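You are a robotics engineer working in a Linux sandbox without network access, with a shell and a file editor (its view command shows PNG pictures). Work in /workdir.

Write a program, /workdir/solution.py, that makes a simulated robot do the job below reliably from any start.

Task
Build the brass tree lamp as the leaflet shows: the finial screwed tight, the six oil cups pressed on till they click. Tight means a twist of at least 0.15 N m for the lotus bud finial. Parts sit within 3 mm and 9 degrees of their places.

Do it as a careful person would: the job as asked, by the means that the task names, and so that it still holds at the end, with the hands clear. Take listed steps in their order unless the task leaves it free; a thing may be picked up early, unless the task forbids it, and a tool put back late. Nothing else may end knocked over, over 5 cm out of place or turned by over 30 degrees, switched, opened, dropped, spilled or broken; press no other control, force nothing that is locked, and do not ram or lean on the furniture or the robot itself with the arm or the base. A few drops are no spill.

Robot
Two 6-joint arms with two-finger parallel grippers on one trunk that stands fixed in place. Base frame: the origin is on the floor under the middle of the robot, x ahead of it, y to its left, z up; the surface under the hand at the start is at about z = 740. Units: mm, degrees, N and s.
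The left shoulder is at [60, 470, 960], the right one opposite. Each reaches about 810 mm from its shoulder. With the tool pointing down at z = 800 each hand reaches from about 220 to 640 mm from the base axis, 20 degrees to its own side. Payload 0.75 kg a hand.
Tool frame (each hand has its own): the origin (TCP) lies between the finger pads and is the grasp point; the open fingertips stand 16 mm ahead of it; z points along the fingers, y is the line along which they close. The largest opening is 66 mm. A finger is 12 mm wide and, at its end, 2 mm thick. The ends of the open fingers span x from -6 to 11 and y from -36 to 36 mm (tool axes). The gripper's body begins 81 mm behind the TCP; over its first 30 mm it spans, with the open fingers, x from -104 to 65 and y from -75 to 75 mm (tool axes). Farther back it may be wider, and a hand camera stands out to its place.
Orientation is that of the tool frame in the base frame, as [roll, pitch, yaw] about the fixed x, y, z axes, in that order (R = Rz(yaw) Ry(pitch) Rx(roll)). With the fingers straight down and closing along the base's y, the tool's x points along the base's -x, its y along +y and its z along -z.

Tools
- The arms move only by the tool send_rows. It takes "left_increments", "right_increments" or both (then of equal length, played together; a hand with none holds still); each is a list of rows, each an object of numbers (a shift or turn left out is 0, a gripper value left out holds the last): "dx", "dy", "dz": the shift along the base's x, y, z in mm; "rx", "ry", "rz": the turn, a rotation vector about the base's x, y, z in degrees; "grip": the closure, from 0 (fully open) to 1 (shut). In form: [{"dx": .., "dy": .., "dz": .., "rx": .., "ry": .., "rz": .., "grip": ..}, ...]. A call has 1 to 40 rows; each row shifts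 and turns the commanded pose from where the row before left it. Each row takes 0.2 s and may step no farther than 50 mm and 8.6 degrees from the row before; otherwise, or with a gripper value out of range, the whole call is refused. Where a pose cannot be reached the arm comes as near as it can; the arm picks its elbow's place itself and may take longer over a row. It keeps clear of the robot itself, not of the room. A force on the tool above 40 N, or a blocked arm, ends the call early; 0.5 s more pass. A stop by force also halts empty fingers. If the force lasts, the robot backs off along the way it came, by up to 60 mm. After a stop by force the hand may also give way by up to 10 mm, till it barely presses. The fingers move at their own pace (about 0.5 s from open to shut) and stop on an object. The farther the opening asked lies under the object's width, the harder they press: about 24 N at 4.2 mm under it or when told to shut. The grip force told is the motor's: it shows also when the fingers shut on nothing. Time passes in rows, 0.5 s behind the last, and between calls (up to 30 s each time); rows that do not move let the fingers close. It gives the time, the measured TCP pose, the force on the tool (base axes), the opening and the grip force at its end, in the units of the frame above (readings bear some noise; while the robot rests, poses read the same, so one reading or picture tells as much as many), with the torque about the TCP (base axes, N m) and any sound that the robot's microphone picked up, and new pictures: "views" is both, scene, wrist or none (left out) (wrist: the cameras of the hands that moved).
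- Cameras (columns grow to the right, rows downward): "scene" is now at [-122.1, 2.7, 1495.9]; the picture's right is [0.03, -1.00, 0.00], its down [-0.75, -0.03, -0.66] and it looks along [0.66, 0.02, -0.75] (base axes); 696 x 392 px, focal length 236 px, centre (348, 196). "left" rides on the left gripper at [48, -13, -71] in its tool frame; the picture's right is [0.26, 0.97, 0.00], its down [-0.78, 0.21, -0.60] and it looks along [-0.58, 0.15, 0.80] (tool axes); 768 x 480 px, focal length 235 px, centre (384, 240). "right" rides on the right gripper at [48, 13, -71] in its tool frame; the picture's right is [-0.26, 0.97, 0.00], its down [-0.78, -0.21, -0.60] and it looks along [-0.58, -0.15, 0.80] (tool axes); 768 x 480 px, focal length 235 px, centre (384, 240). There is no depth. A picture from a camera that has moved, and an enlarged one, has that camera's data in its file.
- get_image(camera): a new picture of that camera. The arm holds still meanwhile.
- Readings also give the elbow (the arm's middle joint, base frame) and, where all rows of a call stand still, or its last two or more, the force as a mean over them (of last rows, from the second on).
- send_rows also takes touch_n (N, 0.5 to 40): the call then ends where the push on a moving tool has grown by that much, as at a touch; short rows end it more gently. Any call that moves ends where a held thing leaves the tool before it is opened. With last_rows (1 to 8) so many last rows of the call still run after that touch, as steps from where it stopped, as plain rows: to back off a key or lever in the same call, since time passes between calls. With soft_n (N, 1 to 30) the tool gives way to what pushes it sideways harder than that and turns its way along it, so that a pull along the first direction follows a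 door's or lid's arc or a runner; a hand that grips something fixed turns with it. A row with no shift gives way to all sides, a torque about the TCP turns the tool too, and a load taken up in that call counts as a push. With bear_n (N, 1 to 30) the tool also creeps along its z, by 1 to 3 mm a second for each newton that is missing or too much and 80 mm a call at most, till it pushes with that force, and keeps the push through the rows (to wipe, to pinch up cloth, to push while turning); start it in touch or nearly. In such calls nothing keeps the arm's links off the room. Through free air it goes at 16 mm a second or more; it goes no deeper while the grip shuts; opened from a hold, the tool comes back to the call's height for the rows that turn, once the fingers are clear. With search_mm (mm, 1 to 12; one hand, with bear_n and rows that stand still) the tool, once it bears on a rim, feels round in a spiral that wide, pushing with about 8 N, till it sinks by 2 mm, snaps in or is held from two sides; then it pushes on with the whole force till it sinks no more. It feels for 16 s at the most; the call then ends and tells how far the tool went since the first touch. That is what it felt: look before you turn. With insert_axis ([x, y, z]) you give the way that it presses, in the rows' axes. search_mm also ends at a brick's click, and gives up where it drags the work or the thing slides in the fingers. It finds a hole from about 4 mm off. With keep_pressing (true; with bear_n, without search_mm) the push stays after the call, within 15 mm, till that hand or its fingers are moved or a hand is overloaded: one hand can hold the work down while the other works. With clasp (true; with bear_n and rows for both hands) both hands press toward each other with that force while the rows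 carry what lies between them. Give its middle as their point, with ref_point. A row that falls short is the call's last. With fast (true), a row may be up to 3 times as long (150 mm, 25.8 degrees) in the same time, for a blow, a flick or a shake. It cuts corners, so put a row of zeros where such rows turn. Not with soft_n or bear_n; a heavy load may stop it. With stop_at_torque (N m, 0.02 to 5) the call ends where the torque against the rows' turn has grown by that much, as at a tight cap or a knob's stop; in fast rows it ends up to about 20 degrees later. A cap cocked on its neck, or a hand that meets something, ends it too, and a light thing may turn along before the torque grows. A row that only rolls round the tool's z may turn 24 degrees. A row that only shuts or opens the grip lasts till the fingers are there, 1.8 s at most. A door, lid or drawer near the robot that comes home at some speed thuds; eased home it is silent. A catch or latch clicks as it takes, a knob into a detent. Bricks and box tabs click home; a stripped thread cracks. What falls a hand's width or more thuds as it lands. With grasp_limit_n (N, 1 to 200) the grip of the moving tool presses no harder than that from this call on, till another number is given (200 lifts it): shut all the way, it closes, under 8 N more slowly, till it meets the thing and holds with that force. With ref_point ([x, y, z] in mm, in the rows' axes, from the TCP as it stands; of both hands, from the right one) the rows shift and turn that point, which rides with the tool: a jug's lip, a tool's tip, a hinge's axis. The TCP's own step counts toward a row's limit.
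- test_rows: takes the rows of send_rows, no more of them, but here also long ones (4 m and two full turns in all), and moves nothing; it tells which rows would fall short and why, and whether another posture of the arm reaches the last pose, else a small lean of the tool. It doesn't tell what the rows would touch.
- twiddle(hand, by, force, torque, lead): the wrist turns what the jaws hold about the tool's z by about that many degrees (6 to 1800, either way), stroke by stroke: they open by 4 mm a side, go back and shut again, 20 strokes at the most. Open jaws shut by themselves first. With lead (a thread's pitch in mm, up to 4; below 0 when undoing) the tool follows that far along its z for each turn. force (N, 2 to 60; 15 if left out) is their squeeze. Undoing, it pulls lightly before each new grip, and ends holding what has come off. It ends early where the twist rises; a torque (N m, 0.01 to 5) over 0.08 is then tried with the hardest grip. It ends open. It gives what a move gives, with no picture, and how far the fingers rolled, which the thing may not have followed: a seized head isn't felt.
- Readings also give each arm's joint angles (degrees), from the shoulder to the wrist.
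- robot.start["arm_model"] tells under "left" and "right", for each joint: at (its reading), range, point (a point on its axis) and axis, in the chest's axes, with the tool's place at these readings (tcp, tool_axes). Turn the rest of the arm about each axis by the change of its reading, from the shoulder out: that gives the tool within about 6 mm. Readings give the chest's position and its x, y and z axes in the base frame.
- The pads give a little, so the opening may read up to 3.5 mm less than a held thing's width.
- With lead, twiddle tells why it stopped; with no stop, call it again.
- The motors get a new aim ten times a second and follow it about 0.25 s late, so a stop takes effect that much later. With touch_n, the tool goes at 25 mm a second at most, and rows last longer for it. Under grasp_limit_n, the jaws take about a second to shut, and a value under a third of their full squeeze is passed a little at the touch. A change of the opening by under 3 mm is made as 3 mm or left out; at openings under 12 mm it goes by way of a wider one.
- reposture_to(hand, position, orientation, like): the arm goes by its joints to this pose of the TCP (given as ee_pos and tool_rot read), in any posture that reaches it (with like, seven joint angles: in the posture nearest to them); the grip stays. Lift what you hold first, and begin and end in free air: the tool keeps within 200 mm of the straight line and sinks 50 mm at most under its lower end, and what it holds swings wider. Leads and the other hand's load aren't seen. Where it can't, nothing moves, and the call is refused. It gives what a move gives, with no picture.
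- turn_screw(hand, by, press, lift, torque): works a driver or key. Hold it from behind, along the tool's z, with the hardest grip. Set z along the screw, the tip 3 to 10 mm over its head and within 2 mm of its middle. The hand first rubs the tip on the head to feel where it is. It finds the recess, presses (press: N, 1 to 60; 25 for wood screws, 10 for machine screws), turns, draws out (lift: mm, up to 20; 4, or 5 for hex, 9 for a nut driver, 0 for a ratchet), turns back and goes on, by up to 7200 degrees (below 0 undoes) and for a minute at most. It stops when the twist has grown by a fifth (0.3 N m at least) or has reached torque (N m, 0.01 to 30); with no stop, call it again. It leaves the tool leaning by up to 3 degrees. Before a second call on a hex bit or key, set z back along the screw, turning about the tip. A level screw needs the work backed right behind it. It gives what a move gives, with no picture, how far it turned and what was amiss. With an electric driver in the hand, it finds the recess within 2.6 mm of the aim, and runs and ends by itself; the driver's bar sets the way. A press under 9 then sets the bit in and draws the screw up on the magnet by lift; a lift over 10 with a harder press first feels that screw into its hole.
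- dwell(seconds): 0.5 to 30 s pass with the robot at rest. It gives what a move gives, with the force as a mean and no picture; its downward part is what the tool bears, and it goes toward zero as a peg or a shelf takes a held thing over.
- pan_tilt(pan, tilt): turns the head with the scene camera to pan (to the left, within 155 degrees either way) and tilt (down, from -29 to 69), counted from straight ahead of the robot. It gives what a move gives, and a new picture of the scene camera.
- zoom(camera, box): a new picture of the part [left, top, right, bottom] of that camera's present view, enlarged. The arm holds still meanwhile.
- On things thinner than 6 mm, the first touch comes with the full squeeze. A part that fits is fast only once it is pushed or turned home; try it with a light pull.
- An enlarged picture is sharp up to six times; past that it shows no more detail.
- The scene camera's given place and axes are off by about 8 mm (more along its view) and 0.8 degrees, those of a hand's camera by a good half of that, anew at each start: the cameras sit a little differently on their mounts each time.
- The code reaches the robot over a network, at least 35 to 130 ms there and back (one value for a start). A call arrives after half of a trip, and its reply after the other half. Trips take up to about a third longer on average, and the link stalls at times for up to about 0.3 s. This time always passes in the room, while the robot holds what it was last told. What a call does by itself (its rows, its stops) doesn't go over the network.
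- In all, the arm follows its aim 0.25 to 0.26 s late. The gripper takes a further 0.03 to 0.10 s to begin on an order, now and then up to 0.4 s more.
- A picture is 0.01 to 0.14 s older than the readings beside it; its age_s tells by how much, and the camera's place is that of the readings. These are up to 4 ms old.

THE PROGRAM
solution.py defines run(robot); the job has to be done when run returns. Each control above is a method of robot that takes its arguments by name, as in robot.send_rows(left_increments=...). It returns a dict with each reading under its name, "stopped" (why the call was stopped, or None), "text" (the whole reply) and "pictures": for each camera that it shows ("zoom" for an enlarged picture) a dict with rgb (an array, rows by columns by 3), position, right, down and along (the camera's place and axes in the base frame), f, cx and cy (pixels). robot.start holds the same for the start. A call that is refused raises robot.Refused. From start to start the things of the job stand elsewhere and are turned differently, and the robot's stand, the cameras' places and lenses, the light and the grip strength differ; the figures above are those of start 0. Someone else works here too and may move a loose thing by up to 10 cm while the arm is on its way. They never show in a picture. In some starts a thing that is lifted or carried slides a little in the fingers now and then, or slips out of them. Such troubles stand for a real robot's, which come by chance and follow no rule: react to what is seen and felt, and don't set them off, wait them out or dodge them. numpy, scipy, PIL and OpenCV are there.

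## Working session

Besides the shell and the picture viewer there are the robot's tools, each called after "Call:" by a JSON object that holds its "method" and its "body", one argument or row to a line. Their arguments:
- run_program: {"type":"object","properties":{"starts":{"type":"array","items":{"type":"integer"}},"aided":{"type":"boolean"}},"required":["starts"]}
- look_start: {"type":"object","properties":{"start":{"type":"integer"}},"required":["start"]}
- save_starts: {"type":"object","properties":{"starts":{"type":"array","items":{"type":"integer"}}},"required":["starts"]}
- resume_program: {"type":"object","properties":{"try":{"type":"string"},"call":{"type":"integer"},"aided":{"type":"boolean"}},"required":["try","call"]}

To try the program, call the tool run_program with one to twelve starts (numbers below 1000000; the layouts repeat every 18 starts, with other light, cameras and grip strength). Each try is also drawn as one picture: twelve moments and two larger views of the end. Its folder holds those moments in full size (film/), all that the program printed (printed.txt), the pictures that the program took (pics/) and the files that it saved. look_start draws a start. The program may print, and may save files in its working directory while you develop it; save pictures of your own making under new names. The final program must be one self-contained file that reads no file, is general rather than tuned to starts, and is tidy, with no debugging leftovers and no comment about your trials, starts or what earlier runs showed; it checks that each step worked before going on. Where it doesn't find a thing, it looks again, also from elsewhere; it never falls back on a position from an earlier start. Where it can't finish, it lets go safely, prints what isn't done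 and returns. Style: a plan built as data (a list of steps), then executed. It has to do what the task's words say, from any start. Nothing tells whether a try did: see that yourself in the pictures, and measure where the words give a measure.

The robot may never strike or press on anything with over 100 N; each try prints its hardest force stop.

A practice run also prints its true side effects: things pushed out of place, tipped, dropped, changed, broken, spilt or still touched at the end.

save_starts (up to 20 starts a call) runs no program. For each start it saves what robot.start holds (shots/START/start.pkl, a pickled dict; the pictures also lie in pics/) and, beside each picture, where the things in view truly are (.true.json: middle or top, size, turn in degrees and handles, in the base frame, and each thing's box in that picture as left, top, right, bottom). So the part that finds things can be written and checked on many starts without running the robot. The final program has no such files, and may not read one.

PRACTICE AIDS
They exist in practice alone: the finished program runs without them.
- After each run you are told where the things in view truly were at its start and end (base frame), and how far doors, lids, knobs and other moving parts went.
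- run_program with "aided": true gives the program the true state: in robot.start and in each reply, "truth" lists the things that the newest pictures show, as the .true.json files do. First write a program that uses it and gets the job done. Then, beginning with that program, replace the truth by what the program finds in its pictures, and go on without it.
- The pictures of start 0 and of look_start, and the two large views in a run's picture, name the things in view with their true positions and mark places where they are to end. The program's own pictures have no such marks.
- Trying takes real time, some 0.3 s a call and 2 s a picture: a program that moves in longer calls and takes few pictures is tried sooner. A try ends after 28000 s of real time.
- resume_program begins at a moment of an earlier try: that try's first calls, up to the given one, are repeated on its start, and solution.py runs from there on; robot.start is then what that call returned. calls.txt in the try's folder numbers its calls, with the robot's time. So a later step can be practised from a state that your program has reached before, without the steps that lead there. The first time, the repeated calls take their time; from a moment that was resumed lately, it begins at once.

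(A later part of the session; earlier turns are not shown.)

Call:
{"method": "run_program", "body": {
  "starts": [18,19,20,21,22,24]
}}

```text
start 18: the program ran to its end; ended at 457 s after 311 calls; force stops 0; side effects: none; picture: runs/034_start18/film.png
truly, at the start (base frame, mm): tree lamp foot middle [464.0, 141.0, 864.0], turned -93.0 degrees; brass drip plate middle [521.0, -56.0, 758.0], turned 78.0 degrees; brass spacer bead middle [475.0, 387.0, 762.0], turned -157.0 degrees; long cross arm middle [449.0, 272.0, 761.0], turned -3.0 degrees; brass spacer bead middle [463.0, 483.0, 762.0], turned -156.0 degrees; middle cross arm middle [338.0, 516.0, 761.0], turned -97.0 degrees; brass spacer bead middle [313.0, 326.0, 762.0], turned 22.0 degrees; short cross arm middle [558.0, 111.0, 761.0], turned 91.0 degrees; brass spacer bead middle [410.0, 472.0, 762.0], turned 175.0 degrees; brass top bowl middle [570.0, -226.0, 757.0], turned 15.0 degrees; lotus bud finial middle [401.0, -8.0, 762.0], turned 142.0 degrees; brass oil cup middle [375.0, -297.0, 754.0], turned 161.0 degrees; brass oil cup middle [334.0, 122.0, 762.0], turned 103.0 degrees; brass oil cup middle [289.0, -144.0, 762.0], turned 63.0 degrees; brass oil cup middle [288.0, -14.0, 762.0], turned -164.0 degrees; brass oil cup middle [562.0, -302.0, 754.0], turned -87.0 degrees
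truly, at the end (base frame, mm): tree lamp foot middle [464.0, 141.0, 864.0], turned -93.0 degrees; brass drip plate middle [428.0, -169.0, 758.0], turned 101.0 degrees; brass spacer bead middle [475.0, 387.0, 762.0], turned -157.0 degrees; long cross arm middle [449.0, 272.0, 761.0], turned -3.0 degrees; brass spacer bead middle [463.0, 483.0, 762.0], turned -156.0 degrees; middle cross arm middle [338.0, 516.0, 761.0], turned -97.0 degrees; brass spacer bead middle [313.0, 326.0, 762.0], turned 22.0 degrees; short cross arm middle [553.0, 445.0, 761.0], turned -80.0 degrees; brass spacer bead middle [410.0, 472.0, 762.0], turned 175.0 degrees; brass top bowl middle [570.0, -226.0, 757.0], turned 15.0 degrees; lotus bud finial middle [399.0, -10.0, 762.0], turned -127.0 degrees; brass oil cup middle [375.0, -297.0, 754.0], turned 161.0 degrees; brass oil cup middle [335.0, 122.0, 762.0], turned 103.0 degrees; brass oil cup middle [289.0, -144.0, 762.0], turned 63.0 degrees; brass oil cup middle [288.0, -14.0, 762.0], turned -164.0 degrees; brass oil cup middle [562.0, -302.0, 754.0], turned -87.0 degrees
GAVE UP 3 put the drip plate on the rod at (0, 0, 32)

start 19: the program ran to its end; ended at 310 s after 283 calls; force stops 0; side effects: none; picture: runs/034_start19/film.png
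truly, at the start (base frame, mm): tree lamp foot middle [518.0, 42.0, 864.0], turned -91.0 degrees; brass drip plate middle [574.0, -129.0, 758.0], turned -91.0 degrees; brass spacer bead middle [622.0, 380.0, 762.0], turned 164.0 degrees; long cross arm middle [500.0, 173.0, 761.0], turned -1.0 degrees; brass spacer bead middle [345.0, 118.0, 762.0], turned -172.0 degrees; middle cross arm middle [517.0, 242.0, 761.0], turned -1.0 degrees; brass spacer bead middle [470.0, 424.0, 762.0], turned -157.0 degrees; short cross arm middle [553.0, 311.0, 761.0], turned -1.0 degrees; brass spacer bead middle [377.0, 479.0, 753.0], turned 72.0 degrees; brass top bowl middle [393.0, -331.0, 757.0], turned -101.0 degrees; lotus bud finial middle [328.0, -134.0, 762.0], turned 69.0 degrees; brass oil cup middle [592.0, -338.0, 762.0], turned -172.0 degrees; brass oil cup middle [383.0, 19.0, 762.0], turned 147.0 degrees; brass oil cup middle [533.0, -263.0, 762.0], turned 156.0 degrees; brass oil cup middle [456.0, -232.0, 762.0], turned 151.0 degrees; brass oil cup middle [448.0, -88.0, 762.0], turned 73.0 degrees
truly, at the end (base frame, mm): tree lamp foot middle [518.0, 41.0, 864.0], turned -74.0 degrees; brass drip plate middle [518.0, 41.0, 790.0], turned -138.0 degrees; brass spacer bead middle [519.0, 41.0, 838.0], turned 154.0 degrees; long cross arm middle [500.0, 173.0, 761.0], turned -1.0 degrees; brass spacer bead middle [519.0, 41.0, 812.0], turned -155.0 degrees; middle cross arm middle [517.0, 242.0, 761.0], turned -1.0 degrees; brass spacer bead middle [470.0, 424.0, 762.0], turned -157.0 degrees; short cross arm middle [553.0, 311.0, 761.0], turned -1.0 degrees; brass spacer bead middle [377.0, 479.0, 753.0], turned 72.0 degrees; brass top bowl middle [393.0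, -331.0, 757.0], turned -101.0 degrees; lotus bud finial middle [331.0, -135.0, 762.0], turned -20.0 degrees; brass oil cup middle [592.0, -338.0, 762.0], turned -172.0 degrees; brass oil cup middle [383.0, 19.0, 762.0], turned 147.0 degrees; brass oil cup middle [533.0, -263.0, 762.0], turned 156.0 degrees; brass oil cup middle [456.0, -232.0, 762.0], turned 151.0 degrees; brass oil cup middle [448.0, -88.0, 762.0], turned 73.0 degrees
GAVE UP 4 put the bead on the rod at (0, 0, 50)

start 20: the program ran to its end; ended at 657 s after 472 calls; force stops 0; side effects: none; picture: runs/034_start20/film.png
truly, at the start (base frame, mm): tree lamp foot middle [480.0, 15.0, 864.0], turned -90.0 degrees; brass drip plate middle [540.0, -155.0, 758.0], turned -90.0 degrees; brass spacer bead middle [355.0, 333.0, 762.0], turned -169.0 degrees; long cross arm middle [460.0, 145.0, 761.0], turned 0.0 degrees; brass spacer bead middle [406.0, 372.0, 762.0], turned 40.0 degrees; middle cross arm middle [305.0, 185.0, 761.0], turned -87.0 degrees; brass spacer bead middle [337.0, 432.0, 753.0], turned 10.0 degrees; short cross arm middle [497.0, 235.0, 761.0], turned 175.0 degrees; brass spacer bead middle [510.0, 351.0, 762.0], turned 141.0 degrees; brass top bowl middle [417.0, -390.0, 754.0], turned -8.0 degrees; lotus bud finial middle [411.0, -116.0, 762.0], turned 167.0 degrees; brass oil cup middle [315.0, -352.0, 762.0], turned 2.0 degrees; brass oil cup middle [466.0, -300.0, 762.0], turned -80.0 degrees; brass oil cup middle [635.0, -368.0, 755.0], turned -76.0 degrees; brass oil cup middle [399.0, -265.0, 762.0], turned -93.0 degrees; brass oil cup middle [302.0, -100.0, 762.0], turned -4.0 degrees
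truly, at the end (base frame, mm): tree lamp foot middle [482.0, 12.0, 864.0], turned -91.0 degrees; brass drip plate middle [482.0, 12.0, 790.0], turned -71.0 degrees; brass spacer bead middle [483.0, 12.0, 838.0], turned -21.0 degrees; long cross arm middle [460.0, 145.0, 761.0], turned 0.0 degrees; brass spacer bead middle [406.0, 372.0, 762.0], turned 40.0 degrees; middle cross arm middle [305.0, 185.0, 761.0], turned -87.0 degrees; brass spacer bead middle [337.0, 432.0, 753.0], turned 10.0 degrees; short cross arm middle [497.0, 235.0, 761.0], turned 175.0 degrees; brass spacer bead middle [482.0, 12.0, 812.0], turned -105.0 degrees; brass top bowl middle [417.0, -390.0, 753.0], turned -8.0 degrees; lotus bud finial middle [410.0, -119.0, 762.0], turned -105.0 degrees; brass oil cup middle [315.0, -352.0, 762.0], turned 2.0 degrees; brass oil cup middle [466.0, -300.0, 762.0], turned -80.0 degrees; brass oil cup middle [635.0, -368.0, 755.0], turned -76.0 degrees; brass oil cup middle [399.0, -265.0, 762.0], turned -93.0 degrees; brass oil cup middle [302.0, -100.0, 762.0], turned -4.0 degrees
GAVE UP 4 put the bead on the rod at (0, 0, 50)

start 21: the program ran to its end; ended at 457 s after 321 calls; force stops 0; side effects: none; picture: runs/034_start21/film.png
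truly, at the start (base frame, mm): tree lamp foot middle [460.0, 28.0, 864.0], turned -91.0 degrees; brass drip plate middle [516.0, -144.0, 758.0], turned -91.0 degrees; brass spacer bead middle [349.0, 454.0, 752.0], turned -5.0 degrees; long cross arm middle [442.0, 158.0, 761.0], turned -1.0 degrees; brass spacer bead middle [423.0, 388.0, 762.0], turned 170.0 degrees; middle cross arm middle [459.0, 228.0, 761.0], turned -1.0 degrees; brass spacer bead middle [579.0, 345.0, 762.0], turned -32.0 degrees; short cross arm middle [495.0, 297.0, 761.0], turned -1.0 degrees; brass spacer bead middle [277.0, 310.0, 762.0], turned -83.0 degrees; brass top bowl middle [530.0, -305.0, 757.0], turned 99.0 degrees; lotus bud finial middle [311.0, -316.0, 762.0], turned 174.0 degrees; brass oil cup middle [342.0, 92.0, 762.0], turned -18.0 degrees; brass oil cup middle [368.0, -253.0, 762.0], turned -13.0 degrees; brass oil cup middle [320.0, -46.0, 762.0], turned 123.0 degrees; brass oil cup middle [316.0, 211.0, 762.0], turned 150.0 degrees; brass oil cup middle [418.0, -100.0, 762.0], turned 102.0 degrees
truly, at the end (base frame, mm): tree lamp foot middle [460.0, 27.0, 864.0], turned -91.0 degrees; brass drip plate middle [460.0, 27.0, 790.0], turned 157.0 degrees; brass spacer bead middle [474.0, 389.0, 762.0], turned 144.0 degrees; long cross arm middle [443.0, 158.0, 761.0], turned -1.0 degrees; brass spacer bead middle [460.0, 26.0, 838.0], turned -57.0 degrees; middle cross arm middle [459.0, 228.0, 761.0], turned -1.0 degrees; brass spacer bead middle [460.0, 27.0, 812.0], turned 65.0 degrees; short cross arm middle [495.0, 297.0, 761.0], turned -1.0 degrees; brass spacer bead middle [277.0, 309.0, 762.0], turned -83.0 degrees; brass top bowl middle [530.0, -305.0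, 757.0], turned 99.0 degrees; lotus bud finial middle [311.0, -319.0, 762.0], turned -96.0 degrees; brass oil cup middle [342.0, 92.0, 762.0], turned -18.0 degrees; brass oil cup middle [368.0, -253.0, 762.0], turned -13.0 degrees; brass oil cup middle [320.0, -47.0, 762.0], turned 123.0 degrees; brass oil cup middle [316.0, 211.0, 762.0], turned 150.0 degrees; brass oil cup middle [418.0, -100.0, 762.0], turned 102.0 degrees
GAVE UP 4 put the bead on the rod at (0, 0, 50)

start 22: the program ran to its end; ended at 435 s after 302 calls; force stops 0; side effects: none; picture: runs/034_start22/film.png
truly, at the start (base frame, mm): tree lamp foot middle [478.0, 24.0, 864.0], turned -90.0 degrees; brass drip plate middle [537.0, -147.0, 758.0], turned -90.0 degrees; brass spacer bead middle [296.0, 193.0, 762.0], turned 26.0 degrees; long cross arm middle [459.0, 154.0, 761.0], turned 0.0 degrees; brass spacer bead middle [346.0, 232.0, 762.0], turned -58.0 degrees; middle cross arm middle [450.0, 402.0, 761.0], turned 82.0 degrees; brass spacer bead middle [277.0, 406.0, 753.0], turned -51.0 degrees; short cross arm middle [556.0, 298.0, 761.0], turned 175.0 degrees; brass spacer bead middle [394.0, 413.0, 762.0], turned 59.0 degrees; brass top bowl middle [488.0, -383.0, 753.0], turned 15.0 degrees; lotus bud finial middle [326.0, -210.0, 762.0], turned 136.0 degrees; brass oil cup middle [377.0, 59.0, 762.0], turned 90.0 degrees; brass oil cup middle [631.0, -313.0, 755.0], turned 84.0 degrees; brass oil cup middle [331.0, -354.0, 762.0], turned -150.0 degrees; brass oil cup middle [300.0, 41.0, 762.0], turned -67.0 degrees; brass oil cup middle [360.0, -28.0, 762.0], turned 176.0 degrees
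truly, at the end (base frame, mm): tree lamp foot middle [478.0, 22.0, 864.0], turned -98.0 degrees; brass drip plate middle [478.0, 22.0, 790.0], turned 35.0 degrees; brass spacer bead middle [420.0, 235.0, 761.0], turned 117.0 degrees; long cross arm middle [459.0, 154.0, 761.0], turned 0.0 degrees; brass spacer bead middle [478.0, 21.0, 812.0], turned 74.0 degrees; middle cross arm middle [450.0, 402.0, 761.0], turned 82.0 degrees; brass spacer bead middle [277.0, 406.0, 753.0], turned -51.0 degrees; short cross arm middle [556.0, 298.0, 761.0], turned 175.0 degrees; brass spacer bead middle [394.0, 413.0, 762.0], turned 59.0 degrees; brass top bowl middle [488.0, -383.0, 753.0], turned 15.0 degrees; lotus bud finial middle [327.0, -208.0, 762.0], turned 54.0 degrees; brass oil cup middle [377.0, 59.0, 762.0], turned 90.0 degrees; brass oil cup middle [631.0, -313.0, 755.0], turned 84.0 degrees; brass oil cup middle [331.0, -354.0, 762.0], turned -150.0 degrees; brass oil cup middle [300.0, 41.0, 762.0], turned -67.0 degrees; brass oil cup middle [360.0, -28.0, 762.0], turned 176.0 degrees
GAVE UP 4 put the bead on the rod at (0, 0, 50)

start 24: the program ran to its end; ended at 587 s after 393 calls; force stops 0; side effects: none; picture: runs/034_start24/film.png
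truly, at the start (base frame, mm): tree lamp foot middle [478.0, -70.0, 864.0], turned -90.0 degrees; brass drip plate middle [542.0, -215.0, 758.0], turned -10.0 degrees; brass spacer bead middle [549.0, 292.0, 762.0], turned 92.0 degrees; long cross arm middle [457.0, 60.0, 761.0], turned 0.0 degrees; brass spacer bead middle [487.0, 246.0, 762.0], turned -109.0 degrees; middle cross arm middle [471.0, 130.0, 761.0], turned 0.0 degrees; brass spacer bead middle [362.0, 216.0, 762.0], turned -73.0 degrees; short cross arm middle [506.0, 200.0, 761.0], turned 0.0 degrees; brass spacer bead middle [318.0, 20.0, 762.0], turned -1.0 degrees; brass top bowl middle [473.0, -476.0, 753.0], turned -3.0 degrees; lotus bud finial middle [344.0, -339.0, 762.0], turned 4.0 degrees; brass oil cup middle [304.0, 92.0, 762.0], turned -17.0 degrees; brass oil cup middle [397.0, -242.0, 762.0], turned 141.0 degrees; brass oil cup middle [409.0, -370.0, 762.0], turned 29.0 degrees; brass oil cup middle [323.0, -276.0, 762.0], turned -3.0 degrees; brass oil cup middle [325.0, -92.0, 762.0], turned 135.0 degrees
truly, at the end (base frame, mm): tree lamp foot middle [482.0, -76.0, 864.0], turned -89.0 degrees; brass drip plate middle [482.0, -76.0, 790.0], turned -2.0 degrees; brass spacer bead middle [549.0, 291.0, 762.0], turned 92.0 degrees; long cross arm middle [457.0, 60.0, 761.0], turned 0.0 degrees; brass spacer bead middle [482.0, -77.0, 838.0], turned -37.0 degrees; middle cross arm middle [472.0, 130.0, 761.0], turned 0.0 degrees; brass spacer bead middle [452.0, 289.0, 762.0], turned -38.0 degrees; short cross arm middle [506.0, 200.0, 761.0], turned 0.0 degrees; brass spacer bead middle [483.0, -76.0, 812.0], turned -150.0 degrees; brass top bowl middle [473.0, -476.0, 753.0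], turned -4.0 degrees; lotus bud finial middle [345.0, -342.0, 762.0], turned -69.0 degrees; brass oil cup middle [304.0, 92.0, 762.0], turned -17.0 degrees; brass oil cup middle [397.0, -243.0, 762.0], turned 141.0 degrees; brass oil cup middle [410.0, -370.0, 762.0], turned 29.0 degrees; brass oil cup middle [323.0, -276.0, 762.0], turned -3.0 degrees; brass oil cup middle [325.0, -92.0, 762.0], turned 135.0 degrees
GAVE UP 4 put the bead on the rod at (0, 0, 50)
```

```bash
cd /workdir; sort -k3 -n /tmp/mem.log | tail -1; ./lg 034_start21 200 | grep -v "slide\|choose\|gripped\|rod \|note" | head -70
```

```text
Mem:            3984        1196        2491          13         528        2788
STEP 0 find the foot and the parts at (0, 0, 0) call 0 cpu 0
2882 ('foot', ([461., 21., 765.]), 0, (0.67), ([177.]))
6.0 colour [2, 3, 1, 1, 2, 2, 18, 17, 18, 16, 15, 13, 11, 9, 4, 6, 4, 4, 10, 9, 7, 12, 11, 13] 2.8781165131564252 0.32211538461538464 [-0.26 0.23 0.08 1.38 -0.78 -1.73] [-0.13 0.21 0.1 -0.59 0.82 -2.5
4.0 colour [8, 5, 7, 4, 8, 4, 46, 47, 48, 48, 40, 39, 23, 16, 11, 14, 10, 11, 24, 18, 19, 20, 29, 23] 3.4607889819378594 0.3314176245210728 [-0.6 0.29 0.08 1.29 -0.81 -1.78] [-0.04 0.23 0.01 -0.58 1. 
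2.5 colour [6, 8, 10, 6, 8, 7, 64, 46, 74, 54, 44, 38, 11, 12, 2, 5, 9, 8, 24, 22, 14, 14, 31, 32] 3.25051008258456 0.3533697632058288 [-0.6 0.15 0.21 1.25 -0.86 -1.76] [-0.2 0.21 0.02 -0.45 1.12 -2.4
1.5 grain [64, 80, 67, 81, 111, 128, 170, 155, 140, 88, 146, 108, 117, 88, 12, 9, 39, 47, 85, 129, 84, 70, 120, 136] 0.8472464396797967 0.8548812664907651 [-0.8 -0.21 0.54 1.26 -0.98 -1.87] [-0.16 -0.
1.2 grain [88, 83, 66, 70, 94, 97, 85, 72, 121, 91, 128, 120, 125, 152, 35, 33, 46, 54, 68, 102, 67, 70, 86, 102] 0.7341912910127198 0.9031630170316302 [-0.78 -0.21 0.53 1.27 -0.99 -1.83] [-0.16 -0.06
2930 ('foot', ([458., 27., 766.]), 0, (0.7), ([629.]))
2648 ('drip plate', ([ 513., -148., 758.]), 0, (0.8), ([481.]))
1002 ('top bowl', ([ 528., -307., 759.]), 175, (0.67), ([458.]))
756 ('long arm', ([442., 156., 761.]), 0, (0.6), ([669.]))
671 ('middle arm', ([459., 226., 761.]), 0, (0.66), ([704.]))
603 ('short arm', ([496., 296., 761.]), 0, (0.63), ([658.]))
433 ('cup', ([ 442., -335., 764.]), 0, (0.64), ([280.]))
401 ('cup', ([ 415., -103., 764.]), 0, (0.61), ([258.]))
398 ('cup', ([ 366., -255., 763.]), 0, (0.67), ([370.]))
386 ('cup', ([341., 92., 763.]), 0, (0.67), ([262.]))
373 ('cup', ([315., 209., 761.]), 0, (0.65), ([213.]))
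371 ('bead', ([317., -42., 763.]), 91, (0.45), ([219.]))
296 ('bead', ([580., 343., 762.]), 0, (0.79), ([290.]))
291 ('finial', ([ 308., -317., 762.]), 92, (0.68), ([305.]))
270 ('bead', ([424., 388., 762.]), 0, (0.7), ([270.]))
263 ('bead', ([350., 454., 753.]), 90, (0.79), ([262.]))
245 ('cup', ([275., 311., 759.]), 64, (0.29), ([308.]))
107 ('cup', ([322., -50., 762.]), 0, (0.38), ([140.]))
 lamp [457.9 25.51 749.77] 88.5 ['left', 'right', 'scene'] ['left', 'right', 'scene'] [244.] [379.] [-0.3 -1.2 -0.5 0. -0. -0. 0.8 -0.2 -0.2 -1. -1.2 -0.5]
STEP 1 turn the foot within reach at (0, 0, 0) call 24 cpu 23
 stock Counter({'cup': 1}) [('drip plate', ([ 513., -148., 758.]), 0), ('top bowl', ([ 528., -307., 759.]), 175), ('long arm', ([442., 156., 761.]), 0), ('middle arm', ([459., 226., 761.]), 0), ('shor
 turn 0
 lamp [458.13 25.15 749.53] 88.0 ['left', 'right', 'scene'] ['left', 'right', 'scene'] [263.] [393.] [ 0.2 -0.4 -0.2 0. -0. 0. 0.5 0. -0.2 -0.7 -1.6 -0.3]
STEP 2 make room round the foot at (0, 0, 0) call 27 cpu 32
 room top bowl [ 528. -307. 759.] None
246 ('cup', ([273., 313., 757.]), 59, (0.39), ([98.]))
 closely drip plate ['left', 'right', 'scene'] [ 513.7 -146.7 757.4] [ 0.5 1.5 -0.4] 0.3 0.86 [425.] 15612
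 closely drip plate ['left', 'right', 'scene'] [ 514.2 -146.6 756.4] [ 0.5 0.1 -1.1] 0.3 0.79 [380.] 9904
 lamp [458.41 25.22 749.53] 88.0 ['left', 'right'] ['left', 'right'] [ 0. 151.] [ 0. 230.] [ 0.3 0.1 0. -0. 0. 0. 0.8 -0. -1.4 0. 0.6 -0. 0.1 0.2 -0. -0.1]
 load drip plate 0.62 [1. 0.4 1. 0. 0. 0. 1.5 0.7 0.5 0.4 0.6 0.5]
 lamp [458.48 25.41 749.53] 88.0 ['left', 'right'] ['left', 'right'] [ 0. 153.] [ 0. 231.] [ 0.1 0.2 0. -0. 0. -0. 0.6 -0. -0.1 0.1 0.2 -0. 0. 0.1 -0. -0. ]
 load drip plate 0.62 [1. 0.5 1. 0. 0. 0. 1.5 0.7 0.5 0.4 0.6 0.5]
 lamp [457.62 25.41 749.9 ] 88.5 ['left', 'right', 'scene'] ['left', 'right', 'scene'] [325.] [437.] [-0.9 -0. 0.4 0. -0. -0. 0.6 0.1 -0.3 -0.3 -1.2 -0.4]
 placed drip plate 0.81 [271.] [ 0.3 0.2 -0.2 0. -0. 0. ]
 closely bead ['left', 'right', 'scene'] [317.8 -42. 764.5] [0.6 0.5 1.6] 95.6 0.23 [298.] 648
Traceback (most recent call last):
 File "solution.py", line 1856, in fetch
 take(shop, plan.thing, plan.take)
 ~~~~^^^^^^^^^^^^^^^^^^^^^^^^^^^^^
 File "solution.py", line 1742, in take
 look_closely(shop, thing)
 ~~~~~~~~~~~~^^^^^^^^^^^^^
 File "solution.py", line 1711, in look_closely
 raise Trouble(f"the {thing.kind} is not where it was")
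<run_path>.Trouble: the bead is not where it was
 lamp [457.57 25.41 749.97] 88.5 ['left', 'right', 'scene'] ['left', 'right', 'scene'] [306.] [413.] [-0.1 0. 0.1 0. -0. 0. 0.6 0.1 -0.4 -0.5 -1.3 -0.5]
 placed bead 0.0 [0.] [0. 0. 0. 0. 0. 0.]
376 ('bead', ([319., -44., 762.]), 90, (0.3), ([70.]))
 closely bead ['left', 'right', 'scene'] [580.2 343.5 761.7] [0.3 0.6 0.1] 1.2 0.76 [239.] 1733
 closely bead ['left', 'right', 'scene'] [580.2 342.3 761.3] [ 0.1 -1.2 -0.3] 0.2 0.75 [214.] 1519
 lamp [458.89 26.52 749.97] 88.5 ['left', 'right'] ['left', 'right'] [ 0. 80.] [ 0. 88.] [ 1.3 1.1 0. -0. 0. -0. 1. 0.8 -0. 0. -0.8 -0. 0.1 0.2 0.3 -1. ]
 load bead 0.78 [0.7 0.4 1. 0. 0. 0. 0.6 0.4 0.4 0.5 1.4 0.5]
 lamp [459.04 26.7 749.97] 88.5 ['left', 'right'] ['left', 'right'] [ 0. 79.] [ 0. 87.] [ 0.1 0.2 -0. -0. 0. 0. 0.5 0.3 0.6 -0. 0.1 -0. 0. 0.2 0.3 -1.3]
 load bead 0.78 [0.7 0.4 1. 0. 0. 0. 0.6 0.4 0.4 0.5 1.5 0.5]
 lamp [457.65 25.53 750.07] 88.5 ['left', 'right', 'scene'] ['left', 'right', 'scene'] [303.] [410.] [-1.4 -1.2 0.1 0. -0. 0. 0.7 0.3 -0.1 -0.7 -1.1 -0.3]
 placed bead 0.0 [0.] [0. 0. 0. 0. 0. 0.]
374 ('bead', ([319., -44., 762.]), 91, (0.3), ([71.]))
80 ('bead', ([328., -53., 762.]), 90, (0.45), ([36.]))
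 closely bead ['left', 'right', 'scene'] [424. 387.7 762.1] [0. 0. 0.] 0.0 0.0 [231.] 0
Traceback (most recent call last):
 File "solution.py", line 1856, in fetch
 take(shop, plan.thing, plan.take)
 ~~~~^^^^^^^^^^^^^^^^^^^^^^^^^^^^^
```

```bash
cd /workdir && cat src/f_fitting.py
```

```text
# ---------------------------------------------------------------- fitting shapes to pictures

def brassiness(rgb):
    """From 0 for felt, wood and grey to 1 for brass."""
    red, green, blue = np.moveaxis(rgb, -1, 0)
    yellow = (0.74 * green - 0.076 * red - blue) / (0.16 * green + 5)
    glint = np.minimum((green - 185) / 25, (np.minimum(red, green) - blue - 22) / 15)
    return np.clip(np.maximum(yellow, glint), 0, 1).astype(np.float32)


def hulls(thing, view, nearer_than=np.inf):
    """The outline of each piece in a view, as points in space and as pixels."""
    corners = thing.corners()
    pixels, depths, first = view.project(corners), view.depth(corners), 0
    for piece in thing.shape.pieces:
        span = np.s_[first:first + len(piece)]
        first += len(piece)
        if 3 < depths[span].min() < nearer_than:
            order = cv2.convexHull(pixels[span].astype(np.float32), returnPoints=False)[:, 0]
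            yield corners[span][order], pixels[span][order]


def fill(mask, polygons):
    for polygon in polygons:
        cv2.fillConvexPoly(mask, np.clip((polygon - 0.5) * 8, -1e6, 1e6).round().astype(np.int32), 1, shift=3)
    return mask


def cover(view, things, nearer_than=np.inf):
    mask = np.zeros(view.rgb.shape[:2], np.uint8)
    return fill(mask, (pixels for thing in things for _, pixels in hulls(thing, view, nearer_than)))


HIDDEN, BACKED, CLEAR = range(3)


def sight(view, thing, others):
    """For each pixel, whether a thing would be hidden there, backed by other brass, or in the clear."""
    depth = view.depth(thing.middle)
    before = cover(view, others, depth + 0.4 * thing.shape.radius) | cover(view, view.robot, depth + 5)
    return cv2.erode(np.where(before, np.uint8(HIDDEN), CLEAR - cover(view, others)),
                     np.ones((2 * int(1.5 * view.focal / depth) + 3,) * 2, np.uint8))


def outline(thing, view, sights, least):
    """Points along the visible silhouette, their outward directions in the picture, and how they are seen."""
    scale = view.focal / view.depth(thing.middle)
    spacing = max(2.0, scale * (0.7 + thing.shape.radius / 50))
    pieces, points, normals = list(hulls(thing.face, view)), [np.zeros((0, 3))], [np.zeros((0, 2))]
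    for corners, pixels in pieces:
        sides = np.roll(pixels, -1, axis=0) - pixels
        marks = np.concatenate([[0], np.cumsum(np.linalg.norm(sides, axis=1))])
        places = np.interp(np.arange(spacing / 2, marks[-1], spacing), marks, np.arange(len(marks)))
        side, share = places.astype(int), places[:, None] % 1
        points.append(corners[side] * (1 - share) + np.roll(corners, -1, axis=0)[side] * share)
        normals.append(unit(sides[side, ::-1] * [1, -1]))
    points, normals = np.concatenate(points), np.concatenate(normals)
    outside = view.project(points) + normals * max(1.5, 0.6 * scale)
    columns, rows = np.clip(outside, 0, view.size - 1).astype(int).T
    body = fill(np.zeros_like(sights), (pixels for _, pixels in pieces))
    keep = view.inside(outside, 3 * scale + 1) & (body[rows, columns] == 0) & (sights[rows, columns] >= least)
    return points[keep], normals[keep], sights[rows, columns][keep]


def edge_offsets(view, points, normals, backed, reach):
    """How far outward (mm) the edge lies at each point of an outline, and whether there is one at all.

    The edge is where the brass ends, or before other brass where the shade changes."""
    scale = view.focal / view.depth(points)[:, None]
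    step = max(0.7 / scale.mean(), reach / 12)
    offsets = np.arange(-int(reach / step) - 4, int(reach / step) + 5) * step
    pixels = view.project(points)[:, None] + normals[:, None] * (offsets * scale)[..., None]
    level = np.where(backed[:, None], view.sample(view.shade, pixels) / 25, view.sample(view.brass, pixels) / 255)
    drop = (level[:, :-4] + level[:, 1:-3] - level[:, 3:-1] - level[:, 4:]) / 2
    drop[backed] = np.sqrt(0.3 * np.abs(drop[backed]))
    best = 1 + (drop * np.exp(-0.5 * (offsets[2:-2] / reach) ** 2))[:, 1:-1].argmax(axis=1)
    before, at, after = (drop[np.arange(len(best)), best + shift] for shift in (-1, 0, 1))
    between_samples = np.clip((after - before) / np.maximum(2 * (2 * at - before - after), 1e-3), -0.5, 0.5)
    return offsets[2:-2][best] + between_samples * step, at > 0.3


def edge_slopes(view, points, normals, middle):
    """How each outline point moves outward with a shift (mm) or a turn (degrees) about the middle."""
    flat = (view.project(points) - view.centre) / view.focal
    outward = np.column_stack([normals, -(flat * normals).sum(axis=1)]) @ view.frame[:3, :3].T
    return np.column_stack([outward, np.radians(np.cross(points - middle, outward))])


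def doubt(shifts, turns, axes=np.eye(3)):
    """The covariance of a pose that may be off by so much along and about three axes."""
    return block_diag(*[axes @ np.diag(np.square(three, dtype=float)) @ axes.T for three in (shifts, turns)])


def view_doubt(view, point):
    """How far (mm) a calibrated view may show a point off its place."""
    return 0.2 + 0.002 * length(point - view.eye)


class Fit:
    """The poses of things, refined together on the edges of their silhouettes in several views.

    Each view may shift as a whole, so how the things stand to each other comes out best."""

    def __init__(self, guesses, views, others, reaches=(5, 3, 2, 1.2), marks=None, least=CLEAR):
        """guesses: (thing, how far its pose may be off, see doubt); least: how well an edge has to be seen;
        marks: for some views, a point on the first thing's axis and where it is seen."""
        starts, self.views, self.least = [thing for thing, _ in guesses], views, least
        self.things = [Thing(thing.kind, thing.frame, thing.shape) for thing in starts]
        self.sights = {(part, index): sight(view, thing, others + starts[:part] + starts[part + 1:])
                       for part, thing in enumerate(starts) for index, view in enumerate(views)
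                       if view.shows(thing.middle, thing.shape.radius)}
        self.posed = 6 * len(starts)
        self.covariance = block_diag(*[spread for _, spread in guesses],
                                     *[view_doubt(view, starts[-1].middle) ** 2 * np.eye(2) for view in views])
        prior, self.values = np.linalg.inv(self.covariance), np.zeros(len(self.covariance))
        self.found, self.sought = np.zeros((2, len(starts)))
        marked = [self.marked(index, *marks[view]) for index, view in enumerate(views) if view in (marks or {})]
        for reach in reaches:
            self.sought[:] = 0
            blocks = marked + [block for key in self.sights for block in self.edges(*key, reach)]
            if not blocks:
                return
            slope, offset, grain, owner = map(np.concatenate, zip(*blocks))
            for tolerance in (reach, reach / 2, reach / 3, reach / 3):
                miss = (offset - slope @ self.values) / np.maximum(tolerance, grain)
                trust = 0.3 / grain ** 2 / (1 + miss ** 2 * (owner >= 0)) ** 2
                self.covariance = np.linalg.inv((slope.T * trust) @ slope + prior)
                self.values = self.covariance @ (slope.T * trust) @ offset
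            for thing, start, six in zip(self.things, starts, self.values[:self.posed].reshape(-1, 6)):
                thing.frame = shifted(turned(start.frame, six[3:], start.middle), six[:3])
            agreement = np.exp(-0.5 * ((offset - slope @ self.values) / (1.3 * grain)) ** 2)
            self.found = np.array([agreement[owner == part].sum() for part in range(len(starts))])

    def slopes(self, part, index, points, normals):
        slope = np.zeros((len(points), len(self.values)))
        slope[:, 6 * part:6 * part + 6] = edge_slopes(self.views[index], points, normals, self.things[part].middle)
        slope[:, self.posed + 2 * index:self.posed + 2 * index + 2] = normals
        return slope

    def marked(self, index, point, seen):
        view = self.views[index]
        along = unit(view.project(point + Z) - view.project(point))
        normal = np.array([along[1], -along[0]])
        offset = (view.project(seen) - view.project(point)) @ normal * view.depth(point) / view.focal
        return self.slopes(0, index, point[None], normal[None]), [offset], [0.06], [-1]

    def edges(self, part, index, reach):
        thing, view = self.things[part], self.views[index]
        shift = self.values[self.posed + 2 * index:self.posed + 2 * index + 2]
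        points, normals, sights = outline(thing, view, self.sights[part, index], self.least)
        if len(points) >= 5:
            self.sought[part] += len(points)
            offset, seen = edge_offsets(view, points + view.frame[:3, :2] @ shift, normals, sights == BACKED,
                                        reach + 1.5 * thing.shape.rough)
            slope = self.slopes(part, index, points[seen], normals[seen])
            grain = 0.3 + thing.shape.rough + 0.4 * view.depth(thing.middle) / view.focal + 0.2 * (sights == BACKED)
            yield slope, offset[seen] + slope @ self.values, grain[seen], np.full(len(slope), part)

    @property
    def thing(self):
        return self.things[-1]

    @property
    def support(self):
        """The share of the last thing's outline that the pictures bear out."""
        return self.found[-1] / (self.sought[-1] + 15)


def brass_areas(thing, view, sights):
    """Areas (square mm) in a view: of a thing's visible silhouette, of brass in it, of brass just round it."""
    scale = view.focal / view.depth(thing.middle)
    pixels = view.project(thing.corners())
    low = np.clip(pixels.min(axis=0) - 6 * scale, 0, view.size - 1).astype(int)
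    high = np.clip(pixels.max(axis=0) + 6 * scale, low + 1, view.size).astype(int)
    window = np.s_[low[1]:high[1], low[0]:high[0]]
    body, brass, clear = cover(view, [thing.face])[window], view.brass[window] / 255, sights[window] == CLEAR
    away = cv2.distanceTransform(1 - body, cv2.DIST_L2, 3) / scale
    return np.array([(body * clear).sum(), (body * clear * brass).sum(),
                     (((away > 1) & (away < 5)) * clear * brass).sum()]) / scale ** 2


def best_turn(frame, points, views, others):
    """By how much some points, given in a frame, have to turn about its z to stand out as brass."""
    turns = np.arange(-90.0, 90.0, 2.0)
    places, scores = np.array([apply(spun(frame, by), points) for by in turns]), 0
    for view in views:
        contrast = view.brass - smooth(view.brass, 10 * view.focal / view.depth(frame[:3, 3]))
        scores += view.sample(contrast * (1 - cover(view, others + view.robot)), view.project(places)).mean(axis=1)
    return turns[np.argmax(scores)]


# ---------------------------------------------------------------- the steel rod

ACROSS_STEP = 0.1
ACROSS = np.arange(-160, 161) * ACROSS_STEP


def rod_edges(view, axis, others):
    """How strong the edges that run along the rod are, at each distance across it; None where it is hidden."""
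    across = unit(np.cross(Z, axis[0] - view.eye))
    pixels = view.project(axis[:, None] + across * ACROSS[:, None])
    hidden = cover(view, others + view.robot, view.depth(axis).max())
    middle = pixels[:, 80:-80]
    good = view.inside(middle, 2).all(axis=1) & ~view.sample(hidden, middle).any(axis=1) & (view.depth(axis) > 30)
    if good.sum() < 16:
        return None
    colours = np.log(view.sample(view.rgb, pixels[good]).astype(np.float32) + 20)
    blur = max(0.12, 0.5 * view.depth(axis[good]).mean() / view.focal) / ACROSS_STEP
    steps = np.gradient(cv2.GaussianBlur(colours, (0, 0), blur, sigmaY=4), axis=1)
    strength = np.sqrt(np.abs(steps).sum(axis=-1)).mean(axis=0)
    return strength / np.median(strength) - 1, across, axis[good].mean(axis=0)


def rod_score(strength, eye, across, point, yaws):
    """How well edges fit the square rod's corners, for each yaw and each shift across."""
    angles = np.radians(yaws[:, None] + [45, 135, 225, 315])
    corners = 2 ** 0.5 * ROD_HALF * np.dstack([np.cos(angles), np.sin(angles)])
    sight = (point - eye)[:2]
    depths = 1 + corners @ sight / (sight @ sight)
    places = corners @ across[:2] / depths
    left, right = places.min(axis=1), places.max(axis=1)
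    front = places[np.arange(len(yaws)), depths.argmin(axis=1)]
    first, last, middle = (np.interp(place[:, None] + ACROSS[80:-80], ACROSS, strength)
                           for place in (left, right, front))
    apart = np.clip(np.minimum(front - left, right - front), 0, 1)[:, None]
    return 2 * np.sqrt(np.maximum(first, 0) * np.maximum(last, 0)) + 0.4 * apart * middle


def sight_rod(frame, bare_from, views, others, yaws):
    """The rod's yaw, and for each view that shows it a point of its axis and where that is seen."""
    axis = apply(frame, Z * np.arange(bare_from + 3, ROD_SHOULDER - 3, 0.8)[:, None])
    edges = {view: rod_edges(view, axis, others) for view in views if len(axis)}
    edges = {view: found for view, found in edges.items() if found}
    scores = {view: rod_score(strength, view.eye, across, point, yaws)
              for view, (strength, across, point) in edges.items()}
    if not scores:
        return None, {}
    best = sum(score.max(axis=1) for score in scores.values()).argmax()
    if DEBUG: print('rod',[(v.camera,yaws[s.max(1).argmax()].round(1),s[best].max().round(1),ACROSS[80+s[best].argmax()].round(1)) for v,s in scores.items()])
    return yaws[best], {view: (point, point + across * ACROSS[80 + scores[view][best].argmax()])
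                        for view, (_, across, point) in edges.items() if scores[view][best].max() > 1.0}
```

```bash
cd /workdir && cat src/g_survey.py; cat dev/base.py
```

```text
# ---------------------------------------------------------------- finding the parts on the table

SURVEY_STEP, SURVEY_HEIGHT, UNSEEN = 2.0, 758.0, -0.15


class Mat:
    def __init__(self, scene_views):
        box = mat_box(top_view(scene_views, table_points(2.0, MAT), 8))
        corners = TABLE_AREA[0] + 2.0 * cv2.boxPoints(box)[:, ::-1].astype(float)
        self.centre, sides = corners.mean(axis=0), corners[[1, 3]] - corners[0]
        self.axes, self.half = unit(sides), np.linalg.norm(sides, axis=1) / 2 + 3
        outline = self.centre + (self.half * [[1, 1], [1, -1], [-1, -1], [-1, 1]]) @ self.axes
        self.piece = np.array([[x, y, z] for x, y in outline for z in (TABLE - 50, MAT)])

    def inset(self, points):
        """How far inside the mat's edge points lie."""
        return (self.half - np.abs((points[..., :2] - self.centre) @ self.axes.T)).min(axis=-1)

    def floor(self, points):
        return np.where(self.inset(points) > 0, MAT, TABLE)

    def lay(self, shape, spot, axes):
        """The pose of a shape that lies with its middle over a spot."""
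        lowest = ((shape.corners - shape.middle) @ axes[2]).min()
        return pose(np.array([*spot[:2], self.floor(np.asarray(spot)) - lowest]) - axes @ shape.middle, axes)

    def gap(self, thing):
        """How far a thing's lowest point is above what it lies on."""
        corners = thing.corners()
        return (corners[:, 2] - self.floor(corners)).min()

    def straddled_by(self, thing):
        insets = self.inset(thing.corners())
        return insets.min() < 4 and insets.max() > -4


def find_leaflet(scene_views, mat):
    """A wedge round the leaflet, which stands behind the mat and leans away from the robot."""
    points = table_points(2.0, TABLE)
    colours = top_view(scene_views, points, 8)
    red, blue = tints(colours)
    white = (np.abs(red) < 0.14) & (blue > -0.3) & (colours[..., 1] > 0.9 * np.median(colours[mat.inset(points) > 0, 1]))
    white &= (points[..., 0] > mat.centre[0]) & (mat.inset(points) < 0) & (np.abs(points[..., 1] - mat.centre[1]) < 330)
    white = cv2.morphologyEx(np.uint8(white), cv2.MORPH_OPEN, np.ones((4, 4)))
    columns = np.flatnonzero(white.sum(axis=0) > 8)
    if len(columns) < 40:
        return []
    x, y, _ = points[white.argmax(axis=0)[columns], columns].T
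    slope = np.median((x[30:] - x[:-30]) / (y[30:] - y[:-30]))
    front = np.median(x - slope * y)
    ends = y[np.abs(x - slope * y - front) < 6][[0, -1]] + [-15, 15]
    return [np.array([[front + slope * end + back, end, height]
                      for end in ends for back, height in ((-5, TABLE), (45, 985), (250, TABLE))])]


def ways_to_lie(thing):
    """For each way that a part can lie, the axes at each yaw that looks different."""
    for pitch, roll in thing.shape.rests:
        if thing.kind in PEG_REACH:
            yaws = np.arange(0, 180, 400 / thing.shape.radius)
        elif 0 < pitch < 170:
            yaws = np.arange(0, 180 if thing.kind == "bead" else 360, 24)
        else:
            yaws = np.arange(0, 72, 12) if thing.kind == "top bowl" else [0]
        yield [turn(Z * yaw) @ turn(Y * pitch) @ turn(X * roll) for yaw in yaws]


def flattened(things, view, origin):
    """The outlines of things as cells (column, row) of a top view."""
    return [((view.hit(pixels, SURVEY_HEIGHT)[:, :2] - origin) / SURVEY_STEP + 0.5)[:, ::-1]
            for thing in things for _, pixels in hulls(thing, view) if view.rays(pixels)[:, 2].max() < -0.1]


def shadow(things, view, margin):
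    """The cells of a top view that things cover."""
    cells = np.zeros(((TABLE_AREA[1] - TABLE_AREA[0]) / SURVEY_STEP).astype(int), np.uint8)
    return grown(fill(cells, flattened(things, view, TABLE_AREA[0])), margin)


def brass_from_above(spotters, ignored):
    """A top view from 1 for brass to -1 for none, and about 0 where there is no telling."""
    colours = top_view(spotters, table_points(SURVEY_STEP, SURVEY_HEIGHT), 3 * SURVEY_STEP)
    brass = cv2.morphologyEx(brassiness(colours), cv2.MORPH_CLOSE, np.ones((3, 3)))
    unseen = (colours.sum(axis=-1) == 0) | shadow(spotters[0].robot + list(ignored), spotters[0], 1)
    return np.where(unseen, UNSEEN, 2 * brass - 1).astype(np.float32)


def best_match(thing, view, evidence, origin):
    """Slides a thing over a top view: its best score, and where its middle is then."""
    flats = flattened([thing], view, origin)
    low, high = np.floor(np.concatenate(flats).min(axis=0)), np.ceil(np.concatenate(flats).max(axis=0))
    stamp = fill(np.zeros((high - low + 1)[::-1].astype(int), np.uint8), [flat - low for flat in flats])
    if np.any(np.array(stamp.shape) > evidence.shape):
        return -np.inf, thing.middle
    _, score, _, cell = cv2.minMaxLoc(cv2.matchTemplate(evidence, stamp.astype(np.float32), cv2.TM_CCORR))
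    return score, thing.middle + [*((cell - low)[::-1] * SURVEY_STEP), 0]


def rest_fit(thing, views, others, mat):
    """Fits a part that lies on the table, where at the mat's edge it may lean; returns it with its merit."""
    on_edge = mat.straddled_by(thing)
    tilt = 15 if on_edge else 4 if thing.tilt > 20 else 0.3
    fit = Fit([(thing, doubt([5, 5, 6 if on_edge else 1.2], [tilt, tilt, 20]))], views, others,
              (8, 6, 4, 3, 2, 1.2) if on_edge else (6, 4, 2, 1.2))
    seen, brass, beside = sum((brass_areas(fit.thing, views[index], sights)
                               for (_, index), sights in fit.sights.items()), np.zeros(3))
    fit.merit = fit.support ** 0.5 * max(2.5 * brass - 1.5 * seen - beside, 0)
    if abs(mat.gap(fit.thing)) > (6 if on_edge else 4):
        fit.merit *= 0.6
    if (fit.thing.tilt > 35) != (thing.kind == "finial"):
        fit.merit *= 0.92
    return fit


def sharpest(views, point, count):
    """The views that show a place on the table best."""
    clear = [view for view in views if view.depth(point) > 25 and view.inside(view.project(point), 10)
             and angle(view.eye - point, Z) < 70 and not view.hides(point)]
    return sorted(clear, key=lambda view: length(point - view.eye) / view.focal)[:count]


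def identify(spot, view, evidence, origin, views, others, kinds, mat):
    """The fit of the kind of part, and way to lie, that explains a patch of brass best."""
    guesses = []
    for kind in kinds:
        shape = SHAPES[kind]
        for turns in ways_to_lie(Thing(kind, np.eye(4))):
            matches = sorted(((*best_match(Thing(kind, mat.lay(shape, spot, axes)), view, evidence, origin), axes)
                              for axes in turns), key=lambda match: -match[0])
            guesses += [(score, Thing(kind, mat.lay(shape, middle, axes))) for score, middle, axes in matches[:2]]
    least = max(0.6 * max(score for score, _ in guesses), 40)
    fits = [rest_fit(thing, views, others, mat) for score, thing in guesses if score > least]
    if DEBUG>1: print('   ',[(f.thing.kind,round(f.thing.tilt),round(f.support,2),round(f.merit)) for f in sorted(fits,key=lambda f:-f.merit)[:5]])
    return max(fits, key=lambda fit: fit.merit, default=None)


def survey(spotters, helpers, known, wanted, mat, blind=()):
    """Finds wanted parts (a Counter of kinds) as brass that the known things don't explain.

    The spotters are pictures from one place; the helpers, from other places, serve to tell parts apart."""
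    view, evidence = spotters[0], brass_from_above(spotters, blind)
    found, tried, known = [], np.zeros(evidence.shape, bool), list(known)
    while kinds := list(wanted - Counter(thing.kind for thing in found)):
        evidence[shadow(known, view, 1)] = UNSEEN
        solid = cv2.morphologyEx(np.uint8((evidence > 0) & ~tried), cv2.MORPH_OPEN, np.ones((3, 3)))
        count, labels, stats, centres = cv2.connectedComponentsWithStats(solid)
        if count < 2 or stats[1:, cv2.CC_STAT_AREA].max() < 60:
            break
        label = 1 + stats[1:, cv2.CC_STAT_AREA].argmax()
        left, top, wide, high, _ = stats[label]
        row, column = max(top - 70, 0), max(left - 70, 0)
        window = np.s_[row:top + high + 70, column:left + wide + 70]
        spot = np.append(TABLE_AREA[0] + centres[label, ::-1] * SURVEY_STEP, SURVEY_HEIGHT)
        views = sorted(spotters, key=lambda view: np.abs(view.project(spot) / view.size - 0.5).max())[:1]
        fit = identify(spot, view, np.where(grown(labels[window] == label, 3), evidence[window],
                                            np.minimum(evidence[window], 0.4)),
                       TABLE_AREA[0] + np.array([row, column]) * SURVEY_STEP,
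                       views + sharpest(helpers, spot, 3), known, kinds, mat)
        if DEBUG: print(stats[label,4],fit and (fit.thing.kind,fit.thing.middle.round(),round(fit.thing.tilt),round(fit.support,2),fit.sought))
        if fit and fit.support > 0.3 and fit.merit > 0 and shadow([fit.thing], view, 1)[labels == label].sum() > 30:
            found.append(fit.thing)
            known += [fit.thing] + [Thing("rod", fit.thing.frame, ROD)] * (fit.thing.kind == "foot")
        else:
            tried |= labels == label
    return found
import sys,glob,pickle,json,time
sys.path.insert(0,'/workdir/dev')
for _f in sorted(glob.glob('/workdir/src/*.py')): exec(compile(open(_f).read(),_f,'exec'))
from proxy import load
np.set_printoptions(precision=2,suppress=True,linewidth=200)
import os
if os.path.exists("/workdir/m.png") and "keep" not in sys.argv: os.remove("/workdir/m.png")
def save(fn,im): cv2.imwrite('/workdir/'+fn,np.ascontiguousarray(np.clip(im[...,::-1] if im.ndim==3 else im,0,255).astype('u1')))
def rd(r,h): return pose(r[h+'_ee_pos'],Rotation.from_euler('xyz',r[h+'_tool_rot'],degrees=True).as_matrix())
def truth(start):
    T={}
    for c in ['scene','left','right']:
        for t in json.load(open(f'/workdir/shots/{start%18}/pics/000_{c}.true.json'))['things']: T[(t['name'],tuple(t['centre']))]=t
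    return list(T.values())
def views_of(L):
    ch={h:Chain(h,L[0]['r']) for h in HANDS};V=[];last=None;gains={c:white_balance([p['rgb']]) for c,p in L[0]['r']['pictures'].items()}
    for e in L:
        if 'r' not in e: continue
        if 'left_ee_pos' in e['r']: last=e['r']
        for c,p in e['r']['pictures'].items():
            cam=e['kw']['camera'] if c=='zoom' else c
            q=None if cam=='scene' else ch[cam].nearest(rd(last,cam),np.delete(last[cam+'_joint angles'],2)*ch[cam].signs)
            v=View(cam,p,gains[cam],q);v.zoom=c=='zoom';v.n=e['n'];v.file=p['file'];v.reading=last;V.append(v)
    return ch,V
def grid(ims,cols):
    h=max(i.shape[0] for i in ims);w=max(i.shape[1] for i in ims);o=np.zeros((h*((len(ims)+cols-1)//cols),w*cols,3),'u1')
    for k,i in enumerate(ims):
        i=np.dstack([i]*3) if i.ndim==2 else i
        o[k//cols*h:k//cols*h+i.shape[0],k%cols*w:k%cols*w+i.shape[1]]=np.clip(i,0,255)
    return o
def snaps(run,pat='*'):
    out={}
    for f in sorted(glob.glob(f'/workdir/runs/{run}/v_{pat}.pkl')):
        v=View.__new__(View);v.__dict__=pickle.load(open(f,'rb'));v.rgb=v.rgb.astype('f4');out[f.split('/v_')[1][:-4]]=v
    return out
from scipy.optimize import least_squares
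KIND={'tree lamp foot':'foot','brass drip plate':'drip plate','brass spacer bead':'bead','long cross arm':'long arm','middle cross arm':'middle arm','short cross arm':'short arm','brass top bowl':'top bowl','lotus bud finial':'finial','brass oil cup':'cup'}
def draw(v,things,size=None,crop=None,colour=(255,0,255)):
    im=np.clip((v.rgb/255)**.8*255,0,255).astype('u1');k=2;im=cv2.resize(im,None,fx=k,fy=k)
    for t in things:
        m=fill(np.zeros(im.shape[:2],'u1'),(p*k for _,p in hulls(t,v)));cv2.drawContours(im,cv2.findContours(m,cv2.RETR_LIST,cv2.CHAIN_APPROX_NONE)[0],-1,colour if t.kind not in('gripper','links') else (0,255,255),1)
    if crop is not None:
        c=v.project(crop[0])*k;r=crop[1]*v.focal/v.depth(crop[0])*k;M=np.array([[1,0,-c[0]+r],[0,1,-c[1]+r]])*size/(2*r)
        return cv2.warpAffine(im,M,(size,size),flags=cv2.INTER_AREA)
    return im if size is None else cv2.resize(im,size,interpolation=cv2.INTER_AREA)
class Replay:
    """a Rig fed from a log"""
    def __init__(s,run):
        s.L=load(run);s.start=s.L[0]['r'];s.rig=Rig(s);f=f'/workdir/runs/{run}/cal.pkl'
        s.rig.calibration.joints,s.rig.calibration.mounts=pickle.load(open(f if os.path.exists(f) else f'/workdir/runs/007_{run[4:]}/cal.pkl','rb'));s.V=[]
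        for e in s.L[1:]:
            if 'r' not in e: continue
            if 'left_ee_pos' in e['r']: [a.read(e['r']) for a in s.rig.arms.values()]
            for c,p in e['r']['pictures'].items():
                v=s.rig.view(e['kw']['camera'] if c=='zoom' else c,p);v.n=e['n'];v.zoom=c=='zoom';v.tools={h:s.rig.tool(h) for h in HANDS};s.V.append(v)
def loadsnaps(run,n0,n1=None):
    d=glob.glob(f'/workdir/runs/{run}*')[0];out=[];st=load(run,rgb=False)[0]['r'];ch={h:Chain(h,st) for h in HANDS}
    for f in sorted(glob.glob(d+'/v_*.pkl'),key=lambda f:int(f.split('/v_')[1].split('_')[0])):
        n=int(f.split('/v_')[1].split('_')[0])
        if n0<=n<=(n1 or n0):
            v=View.__new__(View);v.__dict__=pickle.load(open(f,'rb'));v.n=n;v.robot=[]
            for h in HANDS:
                e,w,t=ch[h].links(v.qs[h]);v.robot+=[Thing('gripper',t,gripper(h,round(v.widths[h]))),Thing('links',np.eye(4),Shape([tube(ch[h].shoulder,e,42),tube(e,w,42)]))]
            v.things=[Thing(k,f) for k,f in v.things];out.append(v)
    return out
def undump(run,i):
    class U(pickle.Unpickler):
        def persistent_load(s,p): return globals()[p[2:]] if p[0]=='c' else SHAPES[p[2:]]
    return U(open(glob.glob(f'/workdir/runs/{run}*/shop{i}.pkl')[0],'rb')).load()
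```

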